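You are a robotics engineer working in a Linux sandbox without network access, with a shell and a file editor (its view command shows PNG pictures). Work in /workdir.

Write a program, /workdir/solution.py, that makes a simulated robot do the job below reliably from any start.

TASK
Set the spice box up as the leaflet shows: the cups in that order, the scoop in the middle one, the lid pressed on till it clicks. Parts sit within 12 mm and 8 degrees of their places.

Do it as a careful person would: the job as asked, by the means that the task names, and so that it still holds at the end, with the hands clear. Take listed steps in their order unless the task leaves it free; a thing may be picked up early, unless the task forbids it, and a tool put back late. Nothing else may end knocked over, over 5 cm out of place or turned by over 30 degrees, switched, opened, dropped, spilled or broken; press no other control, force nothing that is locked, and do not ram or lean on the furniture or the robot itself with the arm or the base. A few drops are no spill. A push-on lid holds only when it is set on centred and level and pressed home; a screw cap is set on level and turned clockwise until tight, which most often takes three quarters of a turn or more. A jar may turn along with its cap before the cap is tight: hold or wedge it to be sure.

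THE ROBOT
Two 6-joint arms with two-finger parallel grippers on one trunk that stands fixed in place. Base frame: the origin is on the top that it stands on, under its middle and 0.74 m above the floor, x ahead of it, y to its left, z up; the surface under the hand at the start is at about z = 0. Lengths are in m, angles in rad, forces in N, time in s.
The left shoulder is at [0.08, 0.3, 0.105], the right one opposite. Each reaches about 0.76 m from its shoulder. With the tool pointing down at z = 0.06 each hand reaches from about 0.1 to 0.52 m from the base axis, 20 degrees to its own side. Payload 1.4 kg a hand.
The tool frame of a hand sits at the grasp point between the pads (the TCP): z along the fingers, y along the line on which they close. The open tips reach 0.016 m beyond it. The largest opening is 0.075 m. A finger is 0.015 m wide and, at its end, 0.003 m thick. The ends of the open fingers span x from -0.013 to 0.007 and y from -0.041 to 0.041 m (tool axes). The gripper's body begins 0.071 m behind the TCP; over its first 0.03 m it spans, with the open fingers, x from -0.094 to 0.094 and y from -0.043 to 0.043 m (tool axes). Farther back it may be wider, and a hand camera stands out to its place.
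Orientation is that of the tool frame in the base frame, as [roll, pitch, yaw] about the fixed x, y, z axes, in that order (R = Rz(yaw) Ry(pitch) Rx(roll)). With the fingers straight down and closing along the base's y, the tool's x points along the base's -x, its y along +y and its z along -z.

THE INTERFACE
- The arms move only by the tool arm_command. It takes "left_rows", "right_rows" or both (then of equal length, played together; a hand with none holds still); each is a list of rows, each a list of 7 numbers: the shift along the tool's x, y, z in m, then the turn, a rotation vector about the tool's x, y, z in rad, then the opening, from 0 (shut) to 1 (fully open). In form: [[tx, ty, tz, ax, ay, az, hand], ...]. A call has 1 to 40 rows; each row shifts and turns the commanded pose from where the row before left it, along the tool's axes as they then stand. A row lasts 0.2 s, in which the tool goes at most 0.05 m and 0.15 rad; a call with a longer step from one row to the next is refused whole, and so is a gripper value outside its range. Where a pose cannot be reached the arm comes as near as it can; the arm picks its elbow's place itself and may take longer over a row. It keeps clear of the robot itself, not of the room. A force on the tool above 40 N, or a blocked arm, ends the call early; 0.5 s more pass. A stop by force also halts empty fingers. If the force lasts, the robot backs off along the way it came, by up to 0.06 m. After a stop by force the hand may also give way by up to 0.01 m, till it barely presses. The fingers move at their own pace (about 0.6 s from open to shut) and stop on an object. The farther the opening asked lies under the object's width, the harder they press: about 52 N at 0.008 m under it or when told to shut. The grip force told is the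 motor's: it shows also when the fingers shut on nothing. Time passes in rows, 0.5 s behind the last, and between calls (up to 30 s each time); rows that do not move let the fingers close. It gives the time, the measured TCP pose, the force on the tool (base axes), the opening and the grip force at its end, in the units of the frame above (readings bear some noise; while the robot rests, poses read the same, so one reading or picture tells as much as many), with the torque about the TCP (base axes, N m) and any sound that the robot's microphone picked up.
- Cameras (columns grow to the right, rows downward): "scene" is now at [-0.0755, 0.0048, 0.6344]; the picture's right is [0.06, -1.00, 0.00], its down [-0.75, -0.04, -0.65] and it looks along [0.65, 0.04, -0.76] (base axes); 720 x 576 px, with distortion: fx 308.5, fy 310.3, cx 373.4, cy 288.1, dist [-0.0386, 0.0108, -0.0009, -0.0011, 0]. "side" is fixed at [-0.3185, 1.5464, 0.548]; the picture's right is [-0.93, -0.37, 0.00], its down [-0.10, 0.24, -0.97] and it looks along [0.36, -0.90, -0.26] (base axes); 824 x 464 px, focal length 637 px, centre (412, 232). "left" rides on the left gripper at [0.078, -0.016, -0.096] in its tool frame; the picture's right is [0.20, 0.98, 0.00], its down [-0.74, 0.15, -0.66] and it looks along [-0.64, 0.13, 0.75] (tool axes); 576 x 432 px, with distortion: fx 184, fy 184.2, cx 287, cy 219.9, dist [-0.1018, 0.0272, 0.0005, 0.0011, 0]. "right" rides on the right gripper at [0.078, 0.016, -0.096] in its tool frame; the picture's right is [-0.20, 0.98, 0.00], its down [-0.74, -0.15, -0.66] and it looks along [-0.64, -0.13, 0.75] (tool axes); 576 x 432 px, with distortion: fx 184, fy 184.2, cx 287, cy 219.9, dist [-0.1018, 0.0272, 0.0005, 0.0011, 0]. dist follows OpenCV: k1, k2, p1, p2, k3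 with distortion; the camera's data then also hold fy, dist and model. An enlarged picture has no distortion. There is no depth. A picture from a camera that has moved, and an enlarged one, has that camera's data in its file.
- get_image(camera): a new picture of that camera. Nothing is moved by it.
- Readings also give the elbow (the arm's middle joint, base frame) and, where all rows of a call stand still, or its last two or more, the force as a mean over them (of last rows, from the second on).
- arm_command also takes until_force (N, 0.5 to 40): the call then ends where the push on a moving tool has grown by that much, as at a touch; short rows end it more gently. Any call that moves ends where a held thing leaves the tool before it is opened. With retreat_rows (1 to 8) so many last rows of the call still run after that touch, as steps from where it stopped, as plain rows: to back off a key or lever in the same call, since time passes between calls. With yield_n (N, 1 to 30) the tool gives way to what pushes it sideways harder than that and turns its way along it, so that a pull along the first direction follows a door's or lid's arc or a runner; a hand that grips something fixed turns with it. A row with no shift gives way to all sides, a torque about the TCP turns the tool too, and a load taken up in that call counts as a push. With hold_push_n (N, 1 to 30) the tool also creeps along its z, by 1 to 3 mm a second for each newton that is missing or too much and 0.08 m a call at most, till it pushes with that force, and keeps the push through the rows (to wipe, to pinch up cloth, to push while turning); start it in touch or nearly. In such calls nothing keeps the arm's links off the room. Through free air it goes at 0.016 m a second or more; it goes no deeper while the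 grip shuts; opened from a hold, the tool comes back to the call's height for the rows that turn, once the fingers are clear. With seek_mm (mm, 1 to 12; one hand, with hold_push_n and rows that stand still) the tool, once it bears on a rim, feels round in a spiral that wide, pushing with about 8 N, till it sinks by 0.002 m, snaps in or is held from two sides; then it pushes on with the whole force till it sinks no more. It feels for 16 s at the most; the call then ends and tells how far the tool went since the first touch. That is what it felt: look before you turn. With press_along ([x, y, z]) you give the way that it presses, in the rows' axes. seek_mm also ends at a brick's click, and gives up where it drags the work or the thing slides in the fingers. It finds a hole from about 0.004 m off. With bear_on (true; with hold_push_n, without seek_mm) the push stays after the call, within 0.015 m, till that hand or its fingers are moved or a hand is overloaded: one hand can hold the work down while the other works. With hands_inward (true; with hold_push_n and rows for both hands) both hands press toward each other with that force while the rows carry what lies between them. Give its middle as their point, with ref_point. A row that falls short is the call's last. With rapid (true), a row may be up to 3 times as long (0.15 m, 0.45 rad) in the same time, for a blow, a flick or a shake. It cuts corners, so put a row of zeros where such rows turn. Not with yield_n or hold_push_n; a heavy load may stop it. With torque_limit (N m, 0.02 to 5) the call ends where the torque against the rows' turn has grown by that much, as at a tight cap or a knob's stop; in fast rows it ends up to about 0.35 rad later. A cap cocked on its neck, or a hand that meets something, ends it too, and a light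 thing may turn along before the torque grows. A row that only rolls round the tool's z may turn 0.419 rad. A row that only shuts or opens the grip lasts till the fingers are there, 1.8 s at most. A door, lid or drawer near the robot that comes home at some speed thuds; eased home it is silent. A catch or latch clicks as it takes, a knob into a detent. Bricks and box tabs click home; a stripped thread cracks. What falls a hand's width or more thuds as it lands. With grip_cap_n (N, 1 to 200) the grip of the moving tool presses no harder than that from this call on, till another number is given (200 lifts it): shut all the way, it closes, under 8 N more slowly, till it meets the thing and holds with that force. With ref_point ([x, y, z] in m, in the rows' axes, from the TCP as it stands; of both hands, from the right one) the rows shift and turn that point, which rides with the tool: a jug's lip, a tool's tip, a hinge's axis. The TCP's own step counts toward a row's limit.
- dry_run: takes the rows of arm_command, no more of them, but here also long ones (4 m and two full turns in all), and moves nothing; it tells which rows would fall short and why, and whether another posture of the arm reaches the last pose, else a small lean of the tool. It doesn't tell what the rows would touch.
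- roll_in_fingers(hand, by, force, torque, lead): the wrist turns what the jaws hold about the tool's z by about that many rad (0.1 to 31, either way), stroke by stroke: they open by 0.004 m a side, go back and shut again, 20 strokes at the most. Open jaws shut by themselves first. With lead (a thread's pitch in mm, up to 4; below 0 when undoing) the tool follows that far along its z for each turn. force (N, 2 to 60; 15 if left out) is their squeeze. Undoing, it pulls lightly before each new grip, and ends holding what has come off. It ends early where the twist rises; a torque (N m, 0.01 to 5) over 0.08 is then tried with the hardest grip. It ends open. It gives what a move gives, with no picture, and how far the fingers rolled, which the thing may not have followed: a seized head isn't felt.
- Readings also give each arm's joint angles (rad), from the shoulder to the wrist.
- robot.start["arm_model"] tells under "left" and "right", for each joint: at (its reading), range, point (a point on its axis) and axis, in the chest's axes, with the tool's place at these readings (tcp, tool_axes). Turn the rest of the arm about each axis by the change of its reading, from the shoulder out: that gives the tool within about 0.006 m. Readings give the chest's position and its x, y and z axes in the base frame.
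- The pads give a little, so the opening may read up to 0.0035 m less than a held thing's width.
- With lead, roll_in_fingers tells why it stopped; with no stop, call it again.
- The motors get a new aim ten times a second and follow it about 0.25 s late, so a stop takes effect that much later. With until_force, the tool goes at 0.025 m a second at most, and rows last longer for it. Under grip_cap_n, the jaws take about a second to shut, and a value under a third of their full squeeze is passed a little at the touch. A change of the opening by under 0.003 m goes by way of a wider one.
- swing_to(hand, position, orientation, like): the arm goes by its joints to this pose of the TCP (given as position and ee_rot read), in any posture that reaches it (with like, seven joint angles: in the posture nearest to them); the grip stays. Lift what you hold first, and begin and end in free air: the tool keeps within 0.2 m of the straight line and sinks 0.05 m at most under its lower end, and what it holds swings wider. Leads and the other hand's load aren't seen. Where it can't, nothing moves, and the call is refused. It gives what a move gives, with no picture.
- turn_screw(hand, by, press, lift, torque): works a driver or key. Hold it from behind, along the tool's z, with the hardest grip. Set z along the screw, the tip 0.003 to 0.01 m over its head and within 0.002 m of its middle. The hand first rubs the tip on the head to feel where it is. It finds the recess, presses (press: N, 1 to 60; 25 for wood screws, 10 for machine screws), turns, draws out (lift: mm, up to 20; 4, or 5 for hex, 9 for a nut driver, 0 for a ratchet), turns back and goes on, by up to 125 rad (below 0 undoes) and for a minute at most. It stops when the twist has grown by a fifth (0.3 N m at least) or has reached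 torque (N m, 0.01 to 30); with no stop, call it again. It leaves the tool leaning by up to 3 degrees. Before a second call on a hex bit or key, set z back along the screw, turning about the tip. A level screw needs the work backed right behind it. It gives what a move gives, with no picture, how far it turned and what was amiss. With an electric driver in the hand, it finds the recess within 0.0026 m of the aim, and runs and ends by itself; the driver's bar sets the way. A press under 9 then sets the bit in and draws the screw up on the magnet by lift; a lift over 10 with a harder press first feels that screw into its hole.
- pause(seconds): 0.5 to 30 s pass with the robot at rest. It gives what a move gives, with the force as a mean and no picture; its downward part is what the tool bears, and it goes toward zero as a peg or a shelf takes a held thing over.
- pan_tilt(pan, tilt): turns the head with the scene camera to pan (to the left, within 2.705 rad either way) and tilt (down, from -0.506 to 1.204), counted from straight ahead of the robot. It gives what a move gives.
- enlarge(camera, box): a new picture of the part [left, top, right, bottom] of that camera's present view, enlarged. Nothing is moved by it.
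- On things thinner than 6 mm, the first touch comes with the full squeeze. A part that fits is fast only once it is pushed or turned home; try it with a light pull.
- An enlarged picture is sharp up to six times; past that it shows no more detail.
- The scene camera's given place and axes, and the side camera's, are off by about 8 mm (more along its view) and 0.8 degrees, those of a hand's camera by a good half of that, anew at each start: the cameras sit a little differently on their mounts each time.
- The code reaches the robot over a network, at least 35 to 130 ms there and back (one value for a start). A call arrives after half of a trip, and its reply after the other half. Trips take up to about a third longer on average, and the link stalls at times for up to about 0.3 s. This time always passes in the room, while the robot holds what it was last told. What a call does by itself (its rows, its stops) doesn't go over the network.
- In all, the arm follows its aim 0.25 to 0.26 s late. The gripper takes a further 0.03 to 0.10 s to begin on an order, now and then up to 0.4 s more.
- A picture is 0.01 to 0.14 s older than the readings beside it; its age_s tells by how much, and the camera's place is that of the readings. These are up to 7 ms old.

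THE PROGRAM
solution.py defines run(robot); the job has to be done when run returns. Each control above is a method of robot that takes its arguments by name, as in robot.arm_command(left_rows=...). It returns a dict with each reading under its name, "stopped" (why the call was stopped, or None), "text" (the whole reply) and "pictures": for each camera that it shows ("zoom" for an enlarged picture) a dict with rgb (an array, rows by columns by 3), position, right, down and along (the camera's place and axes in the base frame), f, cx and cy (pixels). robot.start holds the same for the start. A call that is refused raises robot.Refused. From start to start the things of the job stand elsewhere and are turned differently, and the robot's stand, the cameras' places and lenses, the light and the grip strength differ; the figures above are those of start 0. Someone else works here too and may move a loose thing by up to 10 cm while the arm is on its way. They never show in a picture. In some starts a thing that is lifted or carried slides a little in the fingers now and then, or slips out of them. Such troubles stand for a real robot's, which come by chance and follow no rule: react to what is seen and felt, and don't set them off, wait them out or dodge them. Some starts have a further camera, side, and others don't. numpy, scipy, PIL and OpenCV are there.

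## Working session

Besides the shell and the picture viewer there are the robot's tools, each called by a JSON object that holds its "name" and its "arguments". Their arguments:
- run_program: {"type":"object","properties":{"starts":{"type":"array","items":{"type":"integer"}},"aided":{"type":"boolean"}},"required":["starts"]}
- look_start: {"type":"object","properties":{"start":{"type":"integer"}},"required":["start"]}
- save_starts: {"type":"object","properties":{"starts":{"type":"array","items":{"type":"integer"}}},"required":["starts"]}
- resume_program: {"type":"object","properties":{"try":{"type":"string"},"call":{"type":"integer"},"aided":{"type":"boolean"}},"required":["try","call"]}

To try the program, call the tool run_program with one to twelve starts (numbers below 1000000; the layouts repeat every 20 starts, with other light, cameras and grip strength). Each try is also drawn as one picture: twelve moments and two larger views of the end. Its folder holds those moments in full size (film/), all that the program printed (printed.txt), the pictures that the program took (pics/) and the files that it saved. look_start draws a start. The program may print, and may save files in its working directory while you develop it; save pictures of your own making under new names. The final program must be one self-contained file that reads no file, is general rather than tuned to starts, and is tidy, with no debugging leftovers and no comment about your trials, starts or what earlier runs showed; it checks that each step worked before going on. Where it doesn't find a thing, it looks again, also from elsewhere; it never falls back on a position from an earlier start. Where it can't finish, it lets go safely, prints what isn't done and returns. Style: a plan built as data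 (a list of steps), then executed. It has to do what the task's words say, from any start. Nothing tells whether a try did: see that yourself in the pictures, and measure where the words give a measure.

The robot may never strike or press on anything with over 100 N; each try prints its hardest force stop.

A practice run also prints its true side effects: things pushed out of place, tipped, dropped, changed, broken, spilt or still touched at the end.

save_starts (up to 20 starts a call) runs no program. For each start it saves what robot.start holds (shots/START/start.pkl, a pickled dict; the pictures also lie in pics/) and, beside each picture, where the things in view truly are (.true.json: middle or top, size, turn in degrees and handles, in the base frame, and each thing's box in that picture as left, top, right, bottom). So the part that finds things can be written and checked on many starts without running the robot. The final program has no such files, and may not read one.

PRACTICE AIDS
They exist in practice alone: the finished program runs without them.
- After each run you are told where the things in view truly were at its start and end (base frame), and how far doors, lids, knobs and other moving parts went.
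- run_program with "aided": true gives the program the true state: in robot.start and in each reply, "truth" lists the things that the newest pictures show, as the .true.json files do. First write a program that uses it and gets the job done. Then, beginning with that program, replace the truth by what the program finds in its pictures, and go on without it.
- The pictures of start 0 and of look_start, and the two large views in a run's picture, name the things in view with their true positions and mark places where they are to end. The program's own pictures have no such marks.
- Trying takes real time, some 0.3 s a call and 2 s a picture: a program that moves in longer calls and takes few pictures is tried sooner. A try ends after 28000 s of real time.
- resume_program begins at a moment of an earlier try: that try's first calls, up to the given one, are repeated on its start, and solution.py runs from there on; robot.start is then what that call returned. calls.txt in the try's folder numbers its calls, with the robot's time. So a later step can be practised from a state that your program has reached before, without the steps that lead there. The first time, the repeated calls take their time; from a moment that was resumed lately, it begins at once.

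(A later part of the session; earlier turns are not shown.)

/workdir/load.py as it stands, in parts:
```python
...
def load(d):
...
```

```bash
cd /workdir && cat src/f_work.py
```

```text
# ---------------------------------------------------------------- the work

# What is in the fingers, how it was taken, and its pose in tool axes.
Load = namedtuple("Load", "name stance held")

# Where the cups' rims belong, from the middle of the tin's.
SUNK = (TIN_FLOOR + CUP_HEIGHT - TIN_HEIGHT) * UP
SLOTS = {MIDDLE: SUNK, **{name: SUNK + RING_RADIUS * heading(-index * np.pi / 3) for index, name in enumerate(RING)}}
# The scoop lies across the middle cup, on the spice, its handle to the right.
SCOOP_IN_CUP = Solid(np.array([0, (HANDLE_END - BOWL) / 2, SCOOP_HEIGHT - SPICE_DEPTH]), turn(-np.pi / 2 * UP))
# Where the arms wait while the head looks (azimuth to their own side, radius), and how far the head turns.
LOOKOUTS = [(1.9, 0.3, 0.0), (2.5, 0.3, 0.0), (0.9, 0.33, 0.0), (2.5, 0.3, -0.4), (2.5, 0.3, 0.4)]


class Bench:
    """The two arms and what is known of the things: their poses, and in seated those in the tin, in the tin's axes."""

    def __init__(self, robot):
        self.robot = robot
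        self.arms = [Arm(robot, "left"), Arm(robot, "right")]
        self.poses, self.seated, self.spots, self.tray_rim = {}, {}, [], []
        self.load, self.parked, self.spoilt = None, {}, []
        self.head = self.first_head = tuple(robot.start["head pan, tilt"])
        self.clicked = False

    # ------------------------------------------------------------ moving about

    def carries(self, arm):
        return self.load is not None and self.load.stance.arm is arm

    def go(self, arm, place, axes):
        stopped = arm.travel(place, axes, 0.03 if self.carries(arm) else 0.04)
        if stopped:
            raise Trouble(f"the {arm.side} arm was stopped on its way: {stopped}")

    def rise(self, arm):
        missing = CARRY_HEIGHT - arm.tool.centre[2]
        stopped = missing > 0.004 and arm.shift(missing * UP)
        if stopped:
            raise Trouble(f"the {arm.side} arm was stopped as it rose: {stopped}")

    def park(self, arm, azimuth=LOOKOUTS[0][0], radius=LOOKOUTS[0][1]):
        if self.parked.get(arm) != azimuth:
            yaw = azimuth * np.sign(arm.foot[1])
            tilt, height = (self.load.stance.tilt, CARRY_HEIGHT) if self.carries(arm) else (0.4, 0.2)
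            self.rise(arm)
            self.go(arm, arm.foot + radius * heading(yaw) + height * UP, attitude(yaw, tilt))
            self.parked[arm] = azimuth

    def make_way(self, arm):
        if self.parked.get(arm, 0) < LOOKOUTS[0][0]:
            self.park(arm)

    def use(self, arm):
        """Clears the way for an arm; the first time, it learns its errors from the tin."""
        for other in self.arms:
            if other is not arm:
                self.make_way(other)
        self.parked.pop(arm, None)
        if not arm.levelled:
            out = at_height(self.known("tin").centre - arm.foot, 0.0)
            self.go(arm, arm.foot + np.clip(length(out) - 0.07, 0.2, 0.44) * unit(out) + 0.15 * UP, attitude(bearing(out), 0.42))
            self.sight_tin(arm, 0.05, 0.13)
            self.sight_tin(arm)

    def hover(self, stance, point):
        axes = attitude(stance.yaw, stance.tilt)
        self.use(stance.arm)
        self.go(stance.arm, at_height(point - axes @ grip_tip(stance.grip), CARRY_HEIGHT), axes)

    # ------------------------------------------------------------ seeing from the head

    def known(self, name):
        if name not in self.poses:
            raise Trouble(f"the {name} is nowhere to be seen")
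        return self.poses[name]

    def survey(self):
        """Looks over the table, with the arms and the head elsewhere as long as a loose thing is missing."""
        things = [name for name in ["tin", *KINDS] if not self.load or name != self.load.name]
        found, self.spots = {}, []
        for azimuth, radius, pan in LOOKOUTS:
            for arm in self.arms:
                self.park(arm, azimuth, radius)
            head = self.first_head[0] + pan, self.first_head[1]
            if head != self.head:
                self.robot.pan_tilt(pan=head[0], tilt=head[1])
                self.head = head
            look = Survey(self.robot)
            self.spots = self.spots or look.bare_spots()
            if "tin" not in found:
                found.update(look.tin())
            for name, pose in look.cups([name for name in things if name in CUPS]).items():
                if name not in found and all(radial(pose.centre - found[cup].centre) > 0.04 for cup in CUPS if cup in found):
                    found[name] = pose
            if "lid" in things and "lid" not in found:
                found.update(look.lid())
            if "scoop" in things and "scoop" not in found and "scoop" not in self.seated:
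                found.update(look.scoop([found[name].centre for name in CUPS if name in found]))
                self.tray_rim = look.tray_rim(found["scoop"].centre) if "scoop" in found else []
            if "tin" in found and all(name in found or name in self.seated for name in things):
                break
        self.take_stock(found)

    def take_stock(self, found):
        """Takes over what the head found; the cups in the tin tell how the tin is turned."""
        self.poses = dict(found)
        tin = self.known("tin")
        inside = {name: tin.relative(found[name]) for name in CUPS
                  if name in found and radial(found[name].centre - tin.centre) < TIN_INSIDE}
        turns = [heading(bearing(inside[name].centre) - bearing(self.seated[name].centre))
                 for name in RING if name in inside and name in self.seated]
        self.poses["tin"] = tin = tin._replace(axes=turn(bearing(np.sum(turns, 0)) * UP) if turns else np.eye(3))
        self.seated = {name: pose for name, pose in self.seated.items() if name not in found}
        self.seated.update({name: Solid(at_height(tin.own(found[name].centre), SUNK[2])) for name in inside})
        self.place_seated()
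        log("SURVEY", *["%s %s" % (n[:4], off_truth(n, p)) for n, p in self.poses.items()], "seated", list(self.seated), "spots", len(self.spots))

    def place_seated(self):
        """Turns the tin's axes to fit the ring of cups as it stands, and gives the things in it their poses."""
        turns = [wrap(bearing(self.seated[name].centre) - bearing(SLOTS[name])) for name in RING if name in self.seated]
        ring = Solid(np.zeros(3), turn(np.mean([angle for angle in turns if abs(angle) < 0.2] or [0]) * UP))
        self.poses["tin"] = self.poses["tin"].carrying(ring)
        self.seated = {name: ring.relative(pose) if name == "scoop" else Solid(ring.own(pose.centre))
                       for name, pose in self.seated.items()}
        self.poses.update({name: self.poses["tin"].carrying(pose) for name, pose in self.seated.items()})

    # ------------------------------------------------------------ seeing from the hand

    def sight(self, arm, name, guess, search, slant):
        """Measures a loose thing."""
        kind = KINDS[name]
        found = kind.find(arm.look(guess.centre, kind.radius + search + 0.004), guess, search, slant)
        log("  sight", name, found.seen, (found.centre - guess.centre) * 1000, np.degrees(found.normal[:2]))
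        if found.seen < kind.least or length(found.centre - guess.centre) > 2 * search:
            raise Trouble(f"the hand's camera does not find the {name} where it was")
        if kind is SCOOP:
            return found
        if found.slant > 0.2:
            raise Trouble(f"the {name} does not stand upright")
        if kind is LID:
            found = found.upright()
        return arm.learn(found, self.poses[name].centre)

    def seated_cups(self):
        return {name: pose.centre for name, pose in self.seated.items() if name in CUPS}

    def sight_tin(self, arm, search=0.02, slant=0.04):
        """Measures the tin and the cups in it from where all of its rim shows.  Gives the cups that showed."""
        known, cups = self.known("tin"), self.seated_cups()
        view = arm.look(known.centre, TIN_RIM + search + 0.008)
        tin = find_ring(view, known, TIN_RIM, search, 0.8 * search, slant, list(cups.values()))
        log("  sight tin", tin.seen, (tin.centre - known.centre) * 1000, np.degrees(tin.normal[:2]), np.degrees(tin.yaw))
        if tin.seen < 0.45 + 0.05 * len(cups) or tin.slant > 0.22:
            raise Trouble("the hand's camera does not find the tin where it was")
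        return self.accept_tin(arm, view, tin)

    def track_tin(self, arm, around, radius):
        """Measures the tin anew from close by, with whatever rims show around a point."""
        known = self.poses["tin"]
        view = arm.look(around, radius)
        tin = find_ring(view, known, TIN_RIM, 0.008, 0.005, 0.01, list(self.seated_cups().values()), 0.004)
        log("    track", tin.seen, (tin.centre - known.centre) * 1000, np.degrees(tin.normal[:2]), np.degrees(tin.yaw))
        if tin.seen < 0.3:
            raise Trouble("the tin is no longer under the hand")
        self.accept_tin(arm, view, tin)

    def accept_tin(self, arm, view, tin):
        shown = []
        for name, offset in self.seated_cups().items():
            cup = find_ring(view, tin.carrying(Solid(offset)), CUP_RIM, 0.007, 0.0, 0.003, trust=0.0004)
            if cup.seen > 0.38:
                self.seated[name] = Solid(at_height(tin.own(cup.centre), SUNK[2]))
                shown.append(name)
        self.poses["tin"] = arm.learn(tin, at_height(self.poses["tin"].centre, TIN_HEIGHT)).upright()
        self.place_seated()
        return shown

    def overlook(self, stance):
        self.hover(stance, self.known("tin").centre - 0.065 * heading(stance.yaw))
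        return self.sight_tin(stance.arm)

    def is_held(self):
        return -0.0045 < self.load.stance.arm.gap - self.load.stance.grip.width < 0.003

    def measure_load(self):
        """Measures how the thing sits in the fingers, since it may slide."""
        name, stance, held = self.load
        arm, kind = stance.arm, KINDS[name]
        if not self.is_held():
            raise Trouble(f"the {name} is not in the fingers")
        if kind is SCOOP:
            return
        known = arm.tool.carrying(held)
        found = kind.find(arm.look(known.centre, kind.radius + 0.01), known, 0.007, 0.12)
        log("    held", name, found.seen, "gap", arm.gap * 1000, (arm.tool.own(found.centre) - held.centre) * 1000, np.degrees(turn_vector(held.axes.T @ arm.tool.relative(found).axes)), "true", off_truth(name, found))
        if found.seen > 0.8 * kind.least:
            self.load = Load(name, stance, arm.tool.relative(found))
        elif kind is CUP:
            raise Trouble(f"the {name} does not show in the fingers")

    # ------------------------------------------------------------ where things go

    def slot(self, name):
        """A thing's place in the tin's axes.  A cup gives way a little to those that are in."""
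        if name == "lid":
            return Solid(LID_PROUD * UP)
        if name == "scoop":
            return self.seated[MIDDLE].carrying(SCOOP_IN_CUP)
        trials = SLOTS[name] + [[x, y, 0] for x in ticks(0.005, 0.00025) for y in ticks(0.005, 0.00025)]
        gaps = [TIN_INSIDE - CUP_RADIUS - radial(trials)]
        gaps += [radial(trials - centre) - 2 * CUP_RADIUS for other, centre in self.seated_cups().items() if other != name]
        costs = 0.2 * radial(trials - SLOTS[name]) ** 2 + (np.maximum(0.0025 - np.array(gaps), 0) ** 2).sum(0)
        return Solid(trials[np.argmin(costs)])

    def is_done(self, name):
        if name == "lid":
            return self.clicked
        if name not in self.seated:
            return False
        if name == "scoop":
            miss = self.slot(name).relative(self.seated[name])
            return length(miss.centre) < 0.008 and length(turn_vector(miss.axes)) < np.radians(6)
        return radial(self.seated[name].centre - SLOTS[name]) < 0.007

    def obstacles(self, name):
        obstacles = [Obstacle(top, TRAY_RIM / 2) for top in self.tray_rim if name == "scoop"]
        for other, pose in self.poses.items():
            if other == "tin":
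                obstacles.append(Obstacle(pose.centre, TIN_RIM + 0.002, TIN_INSIDE))
            elif other == "lid" != name:
                obstacles += [Obstacle(pose.centre, KNOB), Obstacle(pose.centre - KNOB_HEIGHT * UP, LID_RADIUS)]
            elif other != name:
                hollow = (name, other) == ("scoop", MIDDLE)
                obstacles.append(Obstacle(pose.centre, KINDS[other].radius, hollow * (CUP_RIM - RIM_WIDTH / 2)))
        return obstacles

    def sites(self, name, pose, taking, grips=None):
        """The sites for taking or leaving a thing.  Beside the leaflet, behind the tin, only that side's arm goes."""
        x, y = pose.centre[0], pose.centre[1] - self.known("tin").centre[1]
        arms, obstacles = [arm for arm in self.arms if x < 0.495 or y * arm.foot[1] > 0], self.obstacles(name)
        return {grip: Site(pose, grip, grip.opening if taking else grip.width + 0.004, obstacles, arms,
                           4 * self.spoilt.count(grip) if pose is self.poses.get(name) else 0)
                for grip in grips or KINDS[name].grips}

    def targets(self, name):
        return self.sites(name, self.known("tin").carrying(self.slot(name)), False, HANDLE_GRIPS if name == "scoop" else None)

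    def rests(self, name):
        """Poses on the bare table from which a thing can be carried to its place, with the cost of that."""
        kind, targets, rests = KINDS[name], self.targets(name), []
        room = 0.012 + (LID_RADIUS if kind is LID else kind.radius)
        for spot in self.spots:
            if (from_robot(spot, self.arms[0]) > NEAR_ROBOT + 0.02
                    and all(radial(spot - top) > radius + room for top, radius, _ in self.obstacles(name))):
                for yaw in YAWS[::3] if kind is SCOOP else [0.0]:
                    pose = Solid(spot + kind.height * UP, turn(yaw * UP))
                    onward = best_carry(self.sites(name, pose, True, list(targets)), targets, 8)
                    if onward:
                        rests.append((onward.cost, pose))
        return sorted(rests, key=lambda rest: rest[0])

    def plan_pickup(self, name):
        """How to take a thing: for its place if one arm can do that with ease, else for a rest on the way."""
        pose = self.known(name)
        if from_robot(pose.centre, self.arms[0]) < NEAR_ROBOT + 0.02:
            for arm in self.arms:
                self.make_way(arm)
        sources = self.sites(name, pose, True)
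        best = best_carry(sources, self.targets(name)) if pose.slant < 0.17 else None
        if not best or best.cost > 7:
            for onward, rest in self.rests(name):
                limit = (best.cost if best else 3 * WORST) - onward - 4
                leg = best_carry(sources, self.sites(name, rest, False), limit)
                best = leg._replace(cost=leg.cost + onward + 4) if leg else best
        if not best:
            raise Trouble(f"no grip takes the {name} on its way")
        return best

    def plan_delivery(self):
        """How to stand at the load's place, if it can be brought there as it is held."""
        name, stance, held = self.load
        site = self.targets(name).get(stance.grip)
        level = (attitude(0, stance.tilt) @ held.normal)[2] > np.cos(0.25)
        return site.stance(stance.arm, stance.tilt, WORST) if site and level else None

    def plan_rest(self):
        """Where and how to put the load down."""
        name, stance, _ = self.load
        best, limit = None, 3 * WORST
        for onward, rest in self.rests(name):
            end = self.sites(name, rest, False, [stance.grip])[stance.grip].stance(stance.arm, stance.tilt, limit - onward)
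            if end:
                best, limit = (end, rest), end.cost + onward
        if not best:
            raise Trouble(f"there is no room to put the {name} down")
        return best

    # ------------------------------------------------------------ taking and leaving

    def take(self, name, stance):
        """Steers the fingers round a thing, grips it and lifts it."""
        arm, grip, kind = stance.arm, stance.grip, KINDS[name]
        tip = grip_tip(grip)
        log("TAKE", name, arm.side, "cost %.1f tilt %.0f yaw %.0f" % (stance.cost, np.degrees(stance.tilt), np.degrees(stance.yaw)), grip)
        arm.opening = max(grip.opening, 0.05) / FULL_GAP
        self.use(arm)
        self.hover(stance, grip_point(self.poses[name], grip))
        found = self.sight(arm, name, self.poses[name], 0.03, 1.3 if kind is SCOOP else 0.05)
        for _ in range(4):
            axes = attitude(stance.yaw if grip.facing is None else found.yaw + grip.facing, stance.tilt)
            if arm.approach(tip, grip_point(found, grip) + (grip.depth + 0.014) * UP, axes):
                raise Trouble(f"the fingers met something over the {name}")
            found = self.sight(arm, name, found, 0.012, 0.15 if kind is SCOOP else 0.03)
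            if radial(grip_point(found, grip) - arm.tool.at(tip)) < min(0.003, 0.3 * (grip.opening - grip.width)):
                break
        self.poses[name] = found
        arm.set_gap(grip.opening)
        short = arm.lower(tip, grip_point(found, grip), axes)
        log("  down", name, "short", short * 1000, (arm.tool.at(tip) - grip_point(found, grip)) * 1000)
        if short > 0.35 * grip.depth:
            self.spoilt.append(grip)
            raise Trouble(f"the fingers met something beside the {name}")
        held = arm.tool.relative(found)
        if grip.facing is not None:
            held = held._replace(axes=align(held.axes @ heading(grip.facing + np.pi / 2), [0, 1, 0]) @ held.axes)
        held = held._replace(centre=held.centre - held.at(np.array(grip.point)) * [0, 1, 0])
        arm.set_gap(0.0, grip_cap_n=kind.squeeze)
        self.load = Load(name, stance, held)
        self.spoilt.append(grip)
        self.measure_load()
        self.seated.pop(name, None)
        del self.poses[name]
        self.rise(arm)
        self.spoilt = []

    def load_pose(self):
        return self.load.stance.arm.tool.carrying(self.load.held)

    def bearing_load(self, stance, yaw):
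        """The tool's axes that hold the load level (and turned to yaw, unless it is round), and its foot in them."""
        name, _, held = self.load
        axes = attitude(stance.yaw, stance.tilt)
        if (axes @ held.normal)[2] > np.cos(0.25):
            axes = align(axes @ held.normal, UP) @ axes
        if stance.grip.facing is not None:
            axes = turn((yaw - bearing(axes @ held.axes[:, 0])) * UP) @ axes
        return axes, held.centre - KINDS[name].height * axes.T @ UP

    def let_go(self):
        arm = self.load.stance.arm
        arm.set_gap(arm.gap + 0.006)
        self.load = None
        self.rise(arm)

    def set_down(self, stance, rest):
        """Lowers the load on the bare table till it touches."""
        name, arm = self.load.name, stance.arm
        log("REST", name, rest.centre, np.degrees(rest.yaw), np.degrees(stance.yaw))
        self.hover(stance, grip_point(rest, stance.grip))
        self.measure_load()
        axes, foot = self.bearing_load(stance, rest.yaw)
        if arm.approach(foot, at_height(rest.centre, 0.025), axes):
            raise Trouble(f"the {name} met something over the table")
        short = arm.lower(foot, at_height(rest.centre, -0.015), axes)
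        log("  touch at", short * 1000 - 15, arm.force, off_truth(name, self.load_pose()))
        if not self.is_held() or short > 0.03:
            raise Trouble(f"the {name} did not come down on the table")
        pose = self.load_pose().upright()
        self.poses[name] = pose._replace(centre=at_height(pose.centre, rest.centre[2]))
        self.let_go()

    def line_up(self, stance):
        """Brings the load just over its place in the tin, measuring both after each move."""
        name, arm = self.load.name, stance.arm
        for _ in range(6):
            tin, goal = self.poses["tin"], self.poses["tin"].carrying(self.slot(name))
            axes, foot = self.bearing_load(stance, goal.yaw)
            if arm.approach(foot, at_height(goal.centre, tin.centre[2] + 0.009), axes):
                raise Trouble(f"the {name} met something over the tin")
            self.measure_load()
            self.track_tin(arm, goal.centre - 0.03 * heading(stance.yaw) * (name != "lid"), 0.11 if name == "lid" else 0.075)
            goal, pose = self.poses["tin"].carrying(self.slot(name)), self.load_pose()
            miss = radial(pose.at(-KINDS[name].height * UP) - goal.centre)
            log("  line", name, (pose.at(-KINDS[name].height * UP) - at_height(goal.centre, self.poses["tin"].centre[2])) * 1000, "slant", np.degrees(pose.slant), "true", in_tin(name))
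            if miss < 0.0011 and pose.slant < 0.03:
                return
        if miss > 0.0025:
            raise Trouble(f"the {name} does not come over its place")

    def lower_load(self, stance):
        """Lowers the load into its place.  Gives by how much it stays short."""
        name = self.load.name
        goal = self.poses["tin"].carrying(self.slot(name))
        axes, foot = self.bearing_load(stance, goal.yaw)
        short = stance.arm.lower(foot, goal.centre - KINDS[name].height * UP, axes)
        log("  lowered", name, "short", short * 1000, stance.arm.force, "true", in_tin(name))
        if not self.is_held():
            raise Trouble(f"the {name} is not in the fingers")
        return short

    def seat(self, stance, slack):
        """Lines the load up and lowers it; where it stays more than slack (m) short, it is lined up anew."""
        self.overlook(stance)
        self.measure_load()
        for allowed in slack:
            self.line_up(stance)
            if self.lower_load(stance) < allowed:
                return
            foot = self.load_pose().at(-KINDS[self.load.name].height * UP)
            stance.arm.shift((self.poses["tin"].centre[2] + 0.012 - foot[2]) * UP)
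            self.measure_load()
        raise Trouble(f"the {self.load.name} does not go down into its place")

    def leave_cup(self, stance):
        name = self.load.name
        self.seat(stance, (0.005, 0.015, 0.015))
        self.seated[name] = Solid(at_height(self.poses["tin"].own(self.load_pose().centre), SUNK[2]))
        self.let_go()
        if name not in self.overlook(stance):
            del self.seated[name]
            raise Trouble(f"the {name} does not show in its place")
        log("  SEATED", name, (self.seated[name].centre - SLOTS[name]) * 1000, "true", in_tin(name))

    def leave_scoop(self, stance):
        self.seat(stance, (0.004, 0.004, 0.006))
        self.seated["scoop"] = self.poses["tin"].relative(self.load_pose())
        self.let_go()
        stance.arm.opening = 1.0
        self.overlook(stance)
        del self.seated["scoop"]
        found = self.sight(stance.arm, "scoop", self.poses["scoop"], 0.008, 0.4)
        self.seated["scoop"] = self.poses["tin"].relative(found)
        self.place_seated()
        miss = self.slot("scoop").relative(self.seated["scoop"])
        log("  SEATED scoop", miss.centre * 1000, np.degrees(turn_vector(miss.axes)), "true", in_tin("scoop"))

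    def leave_lid(self, stance):
        arm = stance.arm
        arm.sounds = ""
        self.seat(stance, (0.006, 0.006, 0.006))
        if not arm.press():
            raise Trouble("the lid does not click")
        self.clicked = True
        self.let_go()
        self.overlook(stance)

    def put(self, name):
        """Carries a thing to its place in the tin, by way of the bare table where one grip cannot do it all."""
        leave = {"scoop": self.leave_scoop, "lid": self.leave_lid}.get(name, self.leave_cup)
        for _ in range(4):
            if not self.load:
                self.take(name, self.plan_pickup(name))
            stance = self.plan_delivery() if self.load.name == name else None
            if stance:
                log("DELIVER", name, "cost %.1f yaw %.0f" % (stance.cost, np.degrees(stance.yaw)))
                return leave(stance)
            self.set_down(*self.plan_rest())
        raise Trouble(f"the {name} does not get to the tin")

    def recover(self):
        """After a trouble: frees the hands, unless one holds a thing well, and looks at everything anew."""
        if self.load and not self.is_held():
            self.seated.pop(self.load.name, None)
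            self.load = None
        for arm in self.arms:
            if not self.carries(arm) and arm not in self.parked:
                arm.set_gap(arm.gap + 0.006)
        self.survey()
```

```bash
cd /workdir && cat src/dev.py src/x_probe.py lib.py load.py t25.py t18.py replay.py sub.py
```

```text
import pickle as _pickle, time as _time
np.set_printoptions(precision=2, suppress=True, linewidth=200)
_LOG = []
_OUT = open('log.txt', 'w')
_STATE = {"truth": {}, "n": 0, "t": 0}
def log(*a):
    print("[%d %.0fs]" % (_STATE["n"], _STATE["t"]), *[(np.round(x, 3) if isinstance(x, (np.ndarray, float)) else x) for x in a], flush=True, file=_OUT)
class Spy:
    def __init__(s, robot):
        s.r = robot; s.start = robot.start; s.Refused = robot.Refused
        _STATE["truth"] = {t["name"]: t for t in robot.start.get("truth", [])}
        _LOG.append(("start", {}, s.slim(robot.start)))
    def slim(s, r):
        r = dict(r)
        r["pictures"] = {c: dict(p, rgb=None) for c, p in r.get("pictures", {}).items()}
        return r
    def __getattr__(s, name):
        def call(**kw):
            _STATE["n"] += 1
            r = getattr(s.r, name)(**kw)
            _STATE["t"] = r.get("t", _STATE["t"])
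            for t in r.get("truth", []): _STATE["truth"][t["name"]] = t
            _LOG.append((name, kw, s.slim(r)))
            if r.get("stopped"): log("STOPPED", r["stopped"])
            for k in r:
                if "sound" in k or "hear" in k: log("SOUND", k, r[k])
            return r
        return call
def truth(name):
    return _STATE["truth"].get(name)
def dev_save():
    _pickle.dump(_LOG, open("log.pkl", "wb")); _pickle.dump(_POSES, open("poses.pkl", "wb"))
_NAMES = {"turmeric": "turmeric cup", "chilli": "red chilli cup", "coconut": "coconut cup", "mustard": "mustard seed cup", "pink salt": "pink salt cup",
          "cardamom": "cardamom cup", "cumin": "cumin cup", "tin": "round spice tin", "lid": "spice tin lid", "scoop": "spice scoop"}
def true_top(name):
    t = truth(_NAMES[name])
    return at_height(t["centre"], t["foot_top_z"][1])
_POSES = {}
_enlarge = Arm.enlarge
def _spy_enlarge(self, box):
    picture = _enlarge(self, box)
    _POSES[_STATE["n"]] = (self.tool[:2], self.eye)
    return picture
Arm.enlarge = _spy_enlarge
def true_pose(name):
    t = truth(_NAMES[name])
    if not t: return None
    c = np.array(t["centre"]); h = {"tin": .05, "lid": .037, "scoop": .012}.get(name, .042)
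    return c + h / 2 * UP - (0.01 * heading(np.radians(t["yaw"])) if name == "scoop" else 0), t["yaw"], t["tilt"]
def off_truth(name, pose):
    t = true_pose(name)
    return "" if not t else "%s" % np.round((pose.centre - t[0]) * 1000).astype(int) + (" y%.0f/%.0f" % (np.degrees(pose.yaw), t[1]) if name == "scoop" else "") + (" t%.0f/%.0f" % (np.degrees(pose.slant), t[2]) if t[2] > 1 else "")
def in_tin(name):
    t = true_pose(name)
    return "" if not t else "%s tilt %d%s" % (np.round((t[0] - true_pose("tin")[0]) * 1000).astype(int), t[2], " yaw %d" % t[1] if name == "scoop" else "")
def run(robot):
    robot = Spy(robot)
    try:
        b = Bench(robot)
        for a in b.arms: a.calibrate()
        b.survey()
        setbacks = 0
        while setbacks < 4:
            pending = [n for n in ORDER if not b.is_done(n)]
            if not pending: break
            try:
                b.put(pending[0])
                if not b.is_done(pending[0]): raise Trouble("not in place")
            except Trouble as e:
                setbacks += 1
                log("TROUBLE", e)
                b.recover()
        for a in b.arms: b.park(a)
        robot.get_image(camera="scene")
        log("END", *["%s %s" % (n[:4], in_tin(n)) for n in ORDER])
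    finally:
        dev_save()
ORDER = CUPS + ["scoop", "lid"]
import glob
for _f in sorted(glob.glob('/workdir/src/[a-h]_*.py')): exec(compile(open(_f).read(),_f,'exec'))
np.set_printoptions(precision=4, suppress=True, linewidth=200)
def log(*a): print(*[(np.round(x, 4) if isinstance(x, (np.ndarray, float)) else x) for x in a])
from load import *
class Fake:
    def __init__(s,L,p): s.start=L[0][2]; s.L=L; s.p=p; s.i=0
    def __getattr__(s,n):
        def f(**k):
            s.i+=1; r=dict(s.L[s.i][2]); assert s.L[s.i][0]==n,(s.i,n,s.L[s.i][0])
            if s.i in s.p: r['pictures']={c:s.p[s.i] for c in r['pictures']}
            return r
        return f
def arms_of(L,p):
    f=Fake(L,p); A={s:Arm(f,s) for s in ('left','right')}
    for a in A.values(): a.calibrate()
    return A
def at_call(A,L,k):
    a=A[L[k][1]['camera']]; a.reading=[e[2] for e in L[:k] if 'left_ee_rot' in e[2]][-1]; return a
def draw(v,curves,scale=1,col=(255,0,255)):
    im=cv2.resize(v.image.astype(np.uint8),None,fx=scale,fy=scale,interpolation=cv2.INTER_CUBIC)
    for c in curves:
        for q in v.pixel(c): cv2.circle(im,tuple(int(x) for x in np.clip((q+.5)*scale,-99,9999)),1,col,-1)
    return im
def hand_view(d,k,tool=False,_c={}):
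    if d not in _c: _c[d]=load(d)[1],pickle.load(open(d+'/poses.pkl','rb'))
    p,P=_c[d]; (place,axes),eye=P[k]
    return View(p[k],*eye) if tool else View(p[k],place+axes@eye[0],axes@eye[1])
import pickle,glob,os,re,numpy as np
from PIL import Image
from mont import mont
def load(d):
    L=pickle.load(open(d+'/log.pkl','rb'))
    files=sorted((f for f in glob.glob(d+'/pics/*.png') if not os.path.basename(f).startswith('000_')),key=lambda f:int(os.path.basename(f).split('_')[0]))
    k=0; pics={}
    for c,p in L[0][2]['pictures'].items():
        if os.path.exists(f'{d}/pics/000_{c}.png'): p['rgb']=np.array(Image.open(f'{d}/pics/000_{c}.png').convert('RGB'))
    for i,(n,kw,r) in enumerate(L):
        if i==0: continue
        for c,p in r['pictures'].items():
            if k<len(files): pics[i]=Lazy(p,files[k]); k+=1
    return L,pics
class Lazy(dict):
    def __init__(s,p,f): super().__init__(p); s.file=f
    def __getitem__(s,k):
        if k=='rgb': return np.array(Image.open(s.file).convert('RGB'))
        return super().__getitem__(k)
def tr(L,i=0):
    T={}
    for e in L[:i+1]:
        for t in e[2].get('truth',[]): T[t['name']]=t
    return T
from lib import *
import time,sys
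def bench_at(d,k=None):
    """Bench with all cups seated, from the first survey of a run"""
    L,p=load('runs/'+d); k=[i for i,e in enumerate(L) if e[0]=='get_image'][0]
    f=Fake(L,p); b=Bench(f); f.i=k-1; S=Survey(f)
    ks=[i for i in range(k+7,k+40) if L[i][0]=='enlarge' and L[i][1]['camera']=='scene' and L[i+1][0]!='enlarge'][0]
    v=View(p[ks]); S.zoom=lambda c,r: v
    sc=S.scoop([]).get('scoop'); T=tr(L,k)
    b.tray_rim=S.tray_rim(sc.centre); b.spots=S.bare_spots()
    b.poses={'scoop':sc,'tin':Solid(at_height(T['round spice tin']['centre'],.05)),'lid':Solid(at_height(T['spice tin lid']['centre'],.041))}
    b.seated={n:Solid(SLOTS[n]) for n in CUPS}; b.place_seated(); b.parked={a:1.9 for a in b.arms}
    for a in b.arms: a.is_clear=lambda place,axes: True
    return b,S
if __name__=='__main__':
  ims=[]
  for d in sys.argv[1:]:
    b,S=bench_at(d); sc=b.poses['scoop']
    print(d,sc.centre,np.degrees([sc.yaw,sc.slant]),'rests',[(round(c,1),p.centre[:2].round(2),round(np.degrees(p.yaw))) for c,p in b.rests('scoop')][:4],'spots',[s[:2].round(2) for s in b.spots])
    for g,site in b.sites('scoop',sc,True).items():
        best=None
        for arm in site.arms:
            for tilt in TILTS:
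                axes=attitude(site.yaws[0],tilt); pl=site.point-axes@grip_tip(g)
                cs=[site.cost,site.twist(arm,pl,axes),site.crowding(arm,pl,axes),site.strain(arm,pl,axes)]
                if best is None or sum(cs)<best[0]: best=(sum(cs),arm.side,round(np.degrees(tilt)),np.round(cs,1),round(clearance(pl+site.fingers@axes.T,site.obstacles)*1e3,1))
        if best[0]<40: print('   ',g.width,round(np.degrees(g.facing)),g.slide,best[1:])
    im=np.clip(S.plan(lambda i:i,.012),0,255).astype(np.uint8).copy()
    for q in b.tray_rim: im[int(round(q[0]*1000)),int(round((q[1]+.76)*1000))]=(255,0,255)
    s=sc.centre; x,y=int(s[0]*1000),int((s[1]+.76)*1000)
    ims.append(cv2.resize(im[x-60:x+60,y-60:y+60][::-1,::-1],None,fx=3,fy=3))
  mont(ims,'m.png',4,1)
import sys
from load import *
d=sys.argv[1]; L,p=load(d)
for i in range(int(sys.argv[2]),int(sys.argv[3])):
    n,kw,r=L[i]
    side='left' if 'left_rows' in kw else 'right' if 'right_rows' in kw else None
    if side:
        rows=np.array(kw[side+'_rows'])
        print(i,n,len(rows),'sum',np.round(rows[:,:3].sum(0),4),'open',rows[-1,6].round(3),{k:v for k,v in kw.items() if 'rows' not in k})
        if n=='arm_command': print('    t',r['t'],r[side+'_position'],r[side+'_ee_rot'],'F',r[side+'_ft_force'],'gap',r[side+'_grip_width'],'gf',r[side+'_gripper_force'],r.get('heard'),r['stopped'])
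    else: print(i,n,kw)
    if len(sys.argv)>4:
        for t in r.get('truth',[]):
            if sys.argv[4] in t['name']: print('      TRUE',t['centre'],t['yaw'],t['tilt'])
import sys,os,shutil
from lib import Fake,load
d=os.path.abspath(sys.argv[1]); L,p=load(d); src=open(sys.argv[2] if len(sys.argv)>2 else d+'/solution.py').read()
w='/tmp/replay_'+os.path.basename(d); os.makedirs(w,exist_ok=True); os.chdir(w)
g={}; exec(compile(src,'solution','exec'),g); f=Fake(L,p); f.Refused=Exception; g['run'](f)
shutil.copy('poses.pkl',d)
def sub(f,a,b):
    f='/workdir/src/'+f if '/' not in f else f
    s=open(f).read(); assert s.count(a)==1,(f,a,s.count(a)); open(f,'w').write(s.replace(a,b))
```

```bash
cd /workdir && ls runs shots && cat mont.py && python3 - <<'E'
import json,glob
for s in range(20):
    f=f'shots/{s}/pics/000_scene.true.json'
    T=json.load(open(f))
    T=T if isinstance(T,list) else T.get('things',T)
    out=[]
    for t in T:
        if any(k in t['name'] for k in ('scoop','tin','tray')): out.append((t['name'][:12],[round(x,3) for x in t['centre']],t.get('yaw'),t.get('tilt')))
    print(s,out)
E
```

```text
runs:
002_start5
003_start5
004_start5
005_start5
006_start5
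007_start0
007_start1
007_start10
007_start2
007_start3
007_start4
007_start6
007_start7
007_start8
007_start9
008_start2
009_start0
009_start1
009_start6
009_start9
010_start0
010_start6
010_start7
011_start0
011_start6
011_start7
012_start6
012_start9
013_start0
013_start10
013_start18
013_start3
013_start5
013_start7
014_start3
014_start5
015_start0
015_start1
015_start2
015_start4
015_start6
015_start9
016_start6
017_start6
018_start1
018_start10
018_start18
018_start6
018_start7
018_start8
019_start8
020_start8
021_start8

shots:
0
1
10
11
12
13
14
15
16
17
18
19
2
3
4
5
6
7
8
9
import sys
from PIL import Image
def mont(files,out,cols=2,scale=1.0):
    ims=[Image.open(f).convert('RGB') if isinstance(f,str) else Image.fromarray(f) for f in files]
    ims=[i.resize((int(i.width*scale),int(i.height*scale)),Image.LANCZOS) for i in ims]
    w=max(i.width for i in ims);h=max(i.height for i in ims)
    rows=(len(ims)+cols-1)//cols
    M=Image.new('RGB',(w*cols,h*rows))
    for k,i in enumerate(ims): M.paste(i,((k%cols)*w,(k//cols)*h))
    M.save(out)
if __name__=='__main__':
    mont(sys.argv[4:],sys.argv[1],int(sys.argv[2]),float(sys.argv[3]))
0 [('round spice ', [0.354, -0.034, 0.025], -4.0, 0), ('spice scoop', [0.221, -0.277, 0.008], 94.0, 57), ('spice tin li', [0.378, -0.29, 0.023], -89.0, 0), ('teal tray', [0.361, -0.32, 0.006], -89.0, 0), ('blue tray', [0.369, 0.235, 0.006], -90.0, 0), ('tea masala t', [0.429, 0.342, -0.281], -96.0, 0)]
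1 [('round spice ', [0.292, -0.061, 0.025], -97.0, 0), ('spice scoop', [0.249, -0.338, 0.008], 52.0, 5), ('spice tin li', [0.406, -0.292, 0.023], -89.0, 0), ('teal tray', [0.388, -0.322, 0.006], -89.0, 0), ('blue tray', [0.369, 0.235, 0.006], -90.0, 0)]
2 [('round spice ', [0.373, 0.037, 0.025], -88.0, 0), ('spice scoop', [0.221, -0.164, 0.006], 8.0, 0), ('spice tin li', [0.396, -0.207, 0.023], -91.0, 0), ('teal tray', [0.378, -0.237, 0.006], -91.0, 0), ('blue tray', [0.369, 0.335, 0.006], -90.0, 0)]
3 [('round spice ', [0.363, 0.008, 0.025], 9.0, 0), ('spice scoop', [0.164, -0.219, 0.006], 155.0, 0), ('spice tin li', [0.41, -0.232, 0.023], -90.0, 0), ('blue tray', [0.38, 0.28, 0.006], -88.0, 0), ('teal tray', [0.392, -0.262, 0.006], -90.0, 0)]
4 [('round spice ', [0.368, -0.155, 0.025], -96.0, 0), ('spice scoop', [0.171, -0.233, 0.006], -110.0, 0), ('spice tin li', [0.359, -0.395, 0.023], -166.0, 0), ('teal tray', [0.385, -0.429, 0.006], -83.0, 0), ('blue tray', [0.369, 0.135, 0.006], -90.0, 0)]
5 [('round spice ', [0.378, -0.036, 0.025], -87.0, 0), ('spice scoop', [0.251, -0.204, 0.01], -126.0, 0), ('spice tin li', [0.391, -0.333, 0.023], 82.0, 0), ('teal tray', [0.363, -0.308, 0.006], -93.0, 0), ('blue tray', [0.389, 0.225, 0.006], -90.0, 0)]
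6 [('round spice ', [0.379, -0.055, 0.025], -176.0, 0), ('spice scoop', [0.154, -0.162, 0.006], 82.0, 0), ('spice tin li', [0.411, -0.363, 0.023], 165.0, 0), ('blue tray', [0.369, 0.235, 0.006], -90.0, 0), ('teal tray', [0.378, -0.339, 0.006], -84.0, 0), ('tea masala t', [0.429, 0.342, -0.281], -96.0, 0)]
7 [('round spice ', [0.367, 0.073, 0.025], -95.0, 0), ('spice scoop', [0.29, -0.321, 0.018], 93.0, 0), ('spice tin li', [0.34, -0.159, 0.023], -94.0, 0), ('blue tray', [0.369, 0.335, 0.006], -90.0, 0), ('teal tray', [0.369, -0.19, 0.006], -91.0, 0)]
8 [('round spice ', [0.345, -0.274, 0.025], -90.0, 0), ('spice scoop', [0.157, -0.503, 0.006], -179.0, 0), ('spice tin li', [0.385, -0.536, 0.023], 2.0, 0), ('teal tray', [0.372, -0.535, 0.006], -90.0, 0), ('blue tray', [0.369, 0.035, 0.006], -90.0, 0)]
9 [('round spice ', [0.323, -0.035, 0.025], 178.0, 0), ('spice scoop', [0.197, -0.216, 0.006], 105.0, 0), ('spice tin li', [0.382, -0.265, 0.023], -89.0, 0), ('teal tray', [0.365, -0.295, 0.006], -89.0, 0), ('blue tray', [0.369, 0.235, 0.006], -90.0, 0)]
10 [('round spice ', [0.397, -0.224, 0.025], -93.0, 0), ('spice scoop', [0.251, -0.606, 0.011], 165.0, 26), ('spice tin li', [0.384, -0.464, 0.023], -86.0, 0), ('teal tray', [0.368, -0.495, 0.006], -86.0, 0), ('blue tray', [0.369, 0.035, 0.006], -90.0, 0)]
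11 [('round spice ', [0.259, -0.077, 0.025], -170.0, 0), ('spice scoop', [0.326, -0.565, 0.006], -91.0, 0), ('spice tin li', [0.387, -0.32, 0.023], -90.0, 0), ('teal tray', [0.369, -0.35, 0.006], -90.0, 0), ('blue tray', [0.369, 0.185, 0.006], -90.0, 0), ('tea masala t', [0.429, 0.292, -0.281], -96.0, 0)]
12 [('round spice ', [0.365, -0.076, 0.025], -92.0, 0), ('spice scoop', [0.447, -0.531, 0.006], -29.0, 0), ('spice tin li', [0.363, -0.309, 0.023], -95.0, 0), ('teal tray', [0.342, -0.338, 0.006], -95.0, 0), ('blue tray', [0.369, 0.185, 0.006], -90.0, 0)]
13 [('round spice ', [0.317, -0.184, 0.025], -90.0, 0), ('spice scoop', [0.265, -0.566, 0.01], 47.0, 0), ('spice tin li', [0.302, -0.419, 0.023], -81.0, 0), ('teal tray', [0.289, -0.451, 0.006], -81.0, 0), ('blue tray', [0.319, 0.085, 0.006], -90.0, 0)]
14 [('round spice ', [0.421, -0.048, 0.025], 176.0, 0), ('spice scoop', [0.17, -0.196, 0.006], -63.0, 0), ('spice tin li', [0.374, -0.296, 0.023], -92.0, 0), ('blue tray', [0.369, 0.235, 0.006], -90.0, 0), ('teal tray', [0.369, -0.329, 0.006], -92.0, 0), ('tea masala t', [0.429, 0.342, -0.281], -96.0, 0)]
15 [('round spice ', [0.363, -0.127, 0.025], 8.0, 0), ('spice scoop', [0.264, -0.602, 0.006], -65.0, 0), ('spice tin li', [0.364, -0.371, 0.023], -91.0, 0), ('teal tray', [0.345, -0.4, 0.006], -91.0, 0), ('blue tray', [0.369, 0.135, 0.006], -90.0, 0)]
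16 [('round spice ', [0.393, -0.047, 0.025], -102.0, 0), ('spice scoop', [0.202, -0.393, 0.006], 37.0, 0), ('spice tin li', [0.399, -0.298, 0.023], -86.0, 0), ('blue tray', [0.388, 0.257, 0.006], -89.0, 0), ('teal tray', [0.383, -0.329, 0.006], -86.0, 0)]
17 [('round spice ', [0.415, -0.033, 0.025], -99.0, 0), ('spice scoop', [0.242, -0.374, 0.01], -178.0, 0), ('spice tin li', [0.393, -0.294, 0.023], -99.0, 0), ('teal tray', [0.371, -0.321, 0.006], -99.0, 0), ('blue tray', [0.369, 0.235, 0.006], -90.0, 0)]
18 [('round spice ', [0.274, -0.068, 0.025], -173.0, 0), ('spice scoop', [0.192, -0.401, 0.007], 83.0, 41), ('spice tin li', [0.346, -0.311, 0.023], -88.0, 0), ('teal tray', [0.329, -0.342, 0.006], -88.0, 0), ('blue tray', [0.319, 0.185, 0.006], -90.0, 0)]
19 [('round spice ', [0.396, -0.145, 0.025], 171.0, 0), ('spice scoop', [0.226, -0.384, 0.01], -118.0, 0), ('spice tin li', [0.36, -0.4, 0.023], -92.0, 0), ('teal tray', [0.341, -0.429, 0.006], -92.0, 0), ('blue tray', [0.369, 0.135, 0.006], -90.0, 0)]
```

```bash
cd /workdir && time python3 t25.py 018_start1 018_start7 018_start18 015_start0 2>&1 | cut -c1-260
```

```text
  survey scoop 0.954882 [ 0.2338 -0.3262 -0.0058]
018_start1 [ 0.2234 -0.316   0.014 ] [52.071   5.8349] rests [(np.float64(0.1), array([0.43, 0.06]), -30), (np.float64(0.2), array([0.43, 0.06]), -60), (np.float64(0.3), array([0.43, 0.06]), 0), (np.float64(0.4), array([0.43, 0.06]), -90)] spots [array([ 0.16,
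    0.0075 180 0 ('right', 0, array([ 0. , 30.6,  7.3,  0. ]), np.float64(-1.4))
    0.0075 0 0 ('right', -15, array([0. , 0.2, 5.7, 0. ]), np.float64(-0.8))
    0.024 180 0 ('right', -8, array([ 0. , 19. ,  7.1,  0. ]), np.float64(-1.3))
    0.024 180 -0.004 ('right', 0, array([ 0. , 19. ,  7.1,  0. ]), np.float64(-1.3))
    0.024 180 0.004 ('right', 0, array([ 0. , 19. ,  7.5,  0. ]), np.float64(-1.5))
    0.024 0 0 ('right', 14, array([0. , 0.3, 7.1, 0. ]), np.float64(-1.3))
    0.024 0 -0.004 ('right', 0, array([0. , 0.3, 7.5, 0. ]), np.float64(-1.5))
    0.024 0 0.004 ('right', 0, array([0. , 0.3, 7.1, 0. ]), np.float64(-1.3))
    0.024 45 0 ('right', 25, array([0.1, 1. , 6.8, 0. ]), np.float64(-1.2))
    0.024 45 -0.004 ('right', 25, array([0.1, 1. , 5.9, 0.1]), np.float64(-0.9))
    0.024 45 0.004 ('right', 25, array([0.1, 1. , 7.1, 0. ]), np.float64(-1.3))
    0.024 -45 0 ('right', 8, array([0.1, 0. , 2.5, 0. ]), np.float64(1.9))
    0.024 -45 -0.004 ('right', 0, array([0.1, 0. , 1.5, 0. ]), np.float64(2.4))
    0.024 -45 0.004 ('right', 35, array([0.1, 0. , 4.3, 0. ]), np.float64(2.4))
    0.024 -135 0 ('right', -15, array([0.1, 0.5, 7. , 0. ]), np.float64(-1.3))
    0.024 -135 -0.004 ('right', -8, array([0.1, 0.5, 7.4, 0. ]), np.float64(-1.5))
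    0.024 -135 0.004 ('right', -15, array([0.1, 0.5, 6.2, 0. ]), np.float64(-1.0))
    0.044 -90 0 ('right', -15, array([0.2, 0.1, 4.8, 0. ]), np.float64(-0.4))
  survey scoop 0.8787133 [ 0.3032 -0.336   0.0093]
018_start7 [ 0.3002 -0.3334  0.014 ] [92.6561  0.1635] rests [] spots [array([ 0.15, -0.12]), array([ 0.12, -0.09]), array([ 0.17, -0.16]), array([ 0.17, -0.2 ]), array([ 0.17, -0.26]), array([0.38, 0.07]), array([ 0.18, -0.09]), array([ 0.12, -0.15]), array([
    0.0075 180 0 ('right', 8, array([0. , 0.6, 7.3, 0. ]), np.float64(-1.4))
    0.0075 0 0 ('right', 8, array([0. , 0.8, 7.3, 0. ]), np.float64(-1.4))
    0.024 180 0 ('right', 20, array([0. , 0.6, 6.4, 0. ]), np.float64(-1.1))
    0.024 180 -0.004 ('right', -15, array([0. , 0.6, 6.8, 0. ]), np.float64(-1.2))
    0.024 180 0.004 ('right', -15, array([0. , 0.6, 0.5, 0. ]), np.float64(2.6))
    0.024 0 0 ('right', 30, array([0. , 0.9, 5.1, 0. ]), np.float64(-0.5))
    0.024 0 -0.004 ('right', 30, array([0. , 0.9, 1.2, 0. ]), np.float64(1.8))
    0.024 0 0.004 ('right', 30, array([0. , 0.9, 4. , 0. ]), np.float64(0.0))
    0.024 -45 0 ('right', 0, array([0. , 0.3, 7.4, 0. ]), np.float64(-1.4))
    0.024 -45 -0.004 ('right', 30, array([0. , 0.3, 7.4, 0. ]), np.float64(-1.4))
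    0.024 -45 0.004 ('right', 14, array([0. , 0.3, 7.2, 0. ]), np.float64(-1.4))
    0.024 135 0 ('right', 0, array([ 0. , 23. ,  7.4,  0. ]), np.float64(-1.4))
    0.024 135 -0.004 ('right', -8, array([ 0. , 23. ,  7.2,  0. ]), np.float64(-1.4))
    0.024 135 0.004 ('right', -8, array([ 0. , 23. ,  7.5,  0. ]), np.float64(-1.5))
    0.024 -135 0 ('right', 20, array([0. , 0.1, 6.7, 0. ]), np.float64(-1.2))
    0.024 -135 -0.004 ('right', -15, array([0. , 0.1, 6.7, 0. ]), np.float64(-1.2))
    0.024 -135 0.004 ('right', 35, array([0. , 0.1, 5.5, 0. ]), np.float64(-0.7))
    0.044 -90 0 ('right', 20, array([0. , 0. , 6.5, 0. ]), np.float64(-1.1))
  survey scoop 0.9525677 [ 0.1868 -0.4187  0.0225]
018_start18 [ 0.1908 -0.4245  0.014 ] [83.4654 40.7078] rests [] spots [array([0.12, 0.01]), array([ 0.12, -0.03]), array([ 0.12, -0.15]), array([ 0.28, -0.08]), array([0.12, 0.05]), array([ 0.15, -0.18]), array([ 0.12, -0.11]), array([ 0.12, -0.07])]
    0.0075 180 0 ('right', 20, array([5.5, 0.3, 7.5, 0. ]), np.float64(-1.5))
    0.0075 0 0 ('right', 0, array([ 5.5, 18.3,  7.5,  0. ]), np.float64(-1.5))
    0.024 180 0 ('right', 30, array([5.5, 0.3, 2. , 0. ]), np.float64(1.2))
    0.024 180 -0.004 ('right', 30, array([5.5, 0.3, 0.7, 0. ]), np.float64(2.3))
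    0.024 180 0.004 ('right', 30, array([5.5, 0.3, 2.5, 0. ]), np.float64(0.8))
    0.024 0 0 ('right', -15, array([ 5.5, 28.7,  2.3,  0. ]), np.float64(1.0))
    0.024 0 -0.004 ('right', -15, array([ 5.5, 28.7,  3. ,  0. ]), np.float64(0.6))
    0.024 0 0.004 ('right', -15, array([ 5.5, 28.7,  0.7,  0. ]), np.float64(2.4))
    0.024 -45 0 ('right', 35, array([7.6, 0.6, 6.7, 0. ]), np.float64(-1.2))
    0.024 -45 -0.004 ('right', 35, array([7.6, 0.6, 6.4, 0. ]), np.float64(-1.1))
    0.024 -45 0.004 ('right', 14, array([7.6, 0.6, 6.8, 0. ]), np.float64(-1.2))
    0.024 135 0 ('right', -15, array([7.6, 0.9, 7. , 0. ]), np.float64(-1.3))
    0.024 135 -0.004 ('right', -15, array([7.6, 0.9, 6.8, 0. ]), np.float64(-1.2))
    0.024 135 0.004 ('right', 20, array([7.6, 0.9, 7.2, 0. ]), np.float64(-1.3))
    0.024 -135 0 ('right', -15, array([0.4, 0. , 7.3, 0. ]), np.float64(-1.4))
    0.024 -135 -0.004 ('right', -15, array([0.4, 0. , 7. , 0. ]), np.float64(-1.3))
    0.024 -135 0.004 ('right', 0, array([0.4, 0. , 6.7, 0. ]), np.float64(-1.2))
    0.044 -90 0 ('right', -8, array([2. , 0.1, 6.7, 0. ]), np.float64(-1.2))
  survey scoop 0.95940244 [ 0.1993 -0.2996  0.0247]
015_start0 [ 0.2041 -0.3049  0.014 ] [94.4763 56.1043] rests [(np.float64(0.2), array([ 0.21, -0.08]), -60), (np.float64(0.2), array([ 0.2 , -0.12]), -60), (np.float64(0.2), array([ 0.21, -0.08]), -90), (np.float64(0.2), array([ 0.21, -0.08]), -120)] spots [ar
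    0.0075 180 0 ('right', 25, array([12.6,  0.8,  2.4,  0. ]), np.float64(0.9))
    0.0075 0 0 ('right', -15, array([12.6,  0.7,  2.4,  0. ]), np.float64(0.9))
    0.024 180 0 ('right', -15, array([12.6,  0.6,  1.5,  0. ]), np.float64(1.6))
    0.024 180 -0.004 ('right', -15, array([12.6,  0.6,  1.8,  0. ]), np.float64(1.3))
    0.024 180 0.004 ('right', -15, array([12.6,  0.6,  1.2,  0. ]), np.float64(1.8))
    0.024 0 0 ('right', 25, array([12.6,  0.8,  1.4,  0. ]), np.float64(1.6))
    0.024 0 -0.004 ('right', 25, array([12.6,  0.8,  1.3,  0. ]), np.float64(1.8))
    0.024 0 0.004 ('right', 30, array([12.6,  0.8,  1.6,  0. ]), np.float64(1.4))
    0.024 -45 0 ('right', -15, array([11.8,  0.2,  7.5,  0. ]), np.float64(-1.4))
    0.024 -45 -0.004 ('right', -15, array([11.8,  0.2,  7.7,  0. ]), np.float64(-1.4))
    0.024 -45 0.004 ('right', -15, array([11.8,  0.2,  7.7,  0. ]), np.float64(-1.5))
    0.024 -135 0 ('right', -15, array([1.9, 0.1, 7.8, 0. ]), np.float64(-1.4))
    0.024 -135 -0.004 ('right', -15, array([1.9, 0.1, 8.2, 0. ]), np.float64(-1.4))
    0.024 -135 0.004 ('right', -15, array([1.9, 0.1, 7.9, 0. ]), np.float64(-1.4))
    0.044 -90 0 ('right', 35, array([1.4, 0. , 6.7, 0. ]), np.float64(2.9))
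real	0m47.079s
user	0m47.158s
sys	0m1.043s
```

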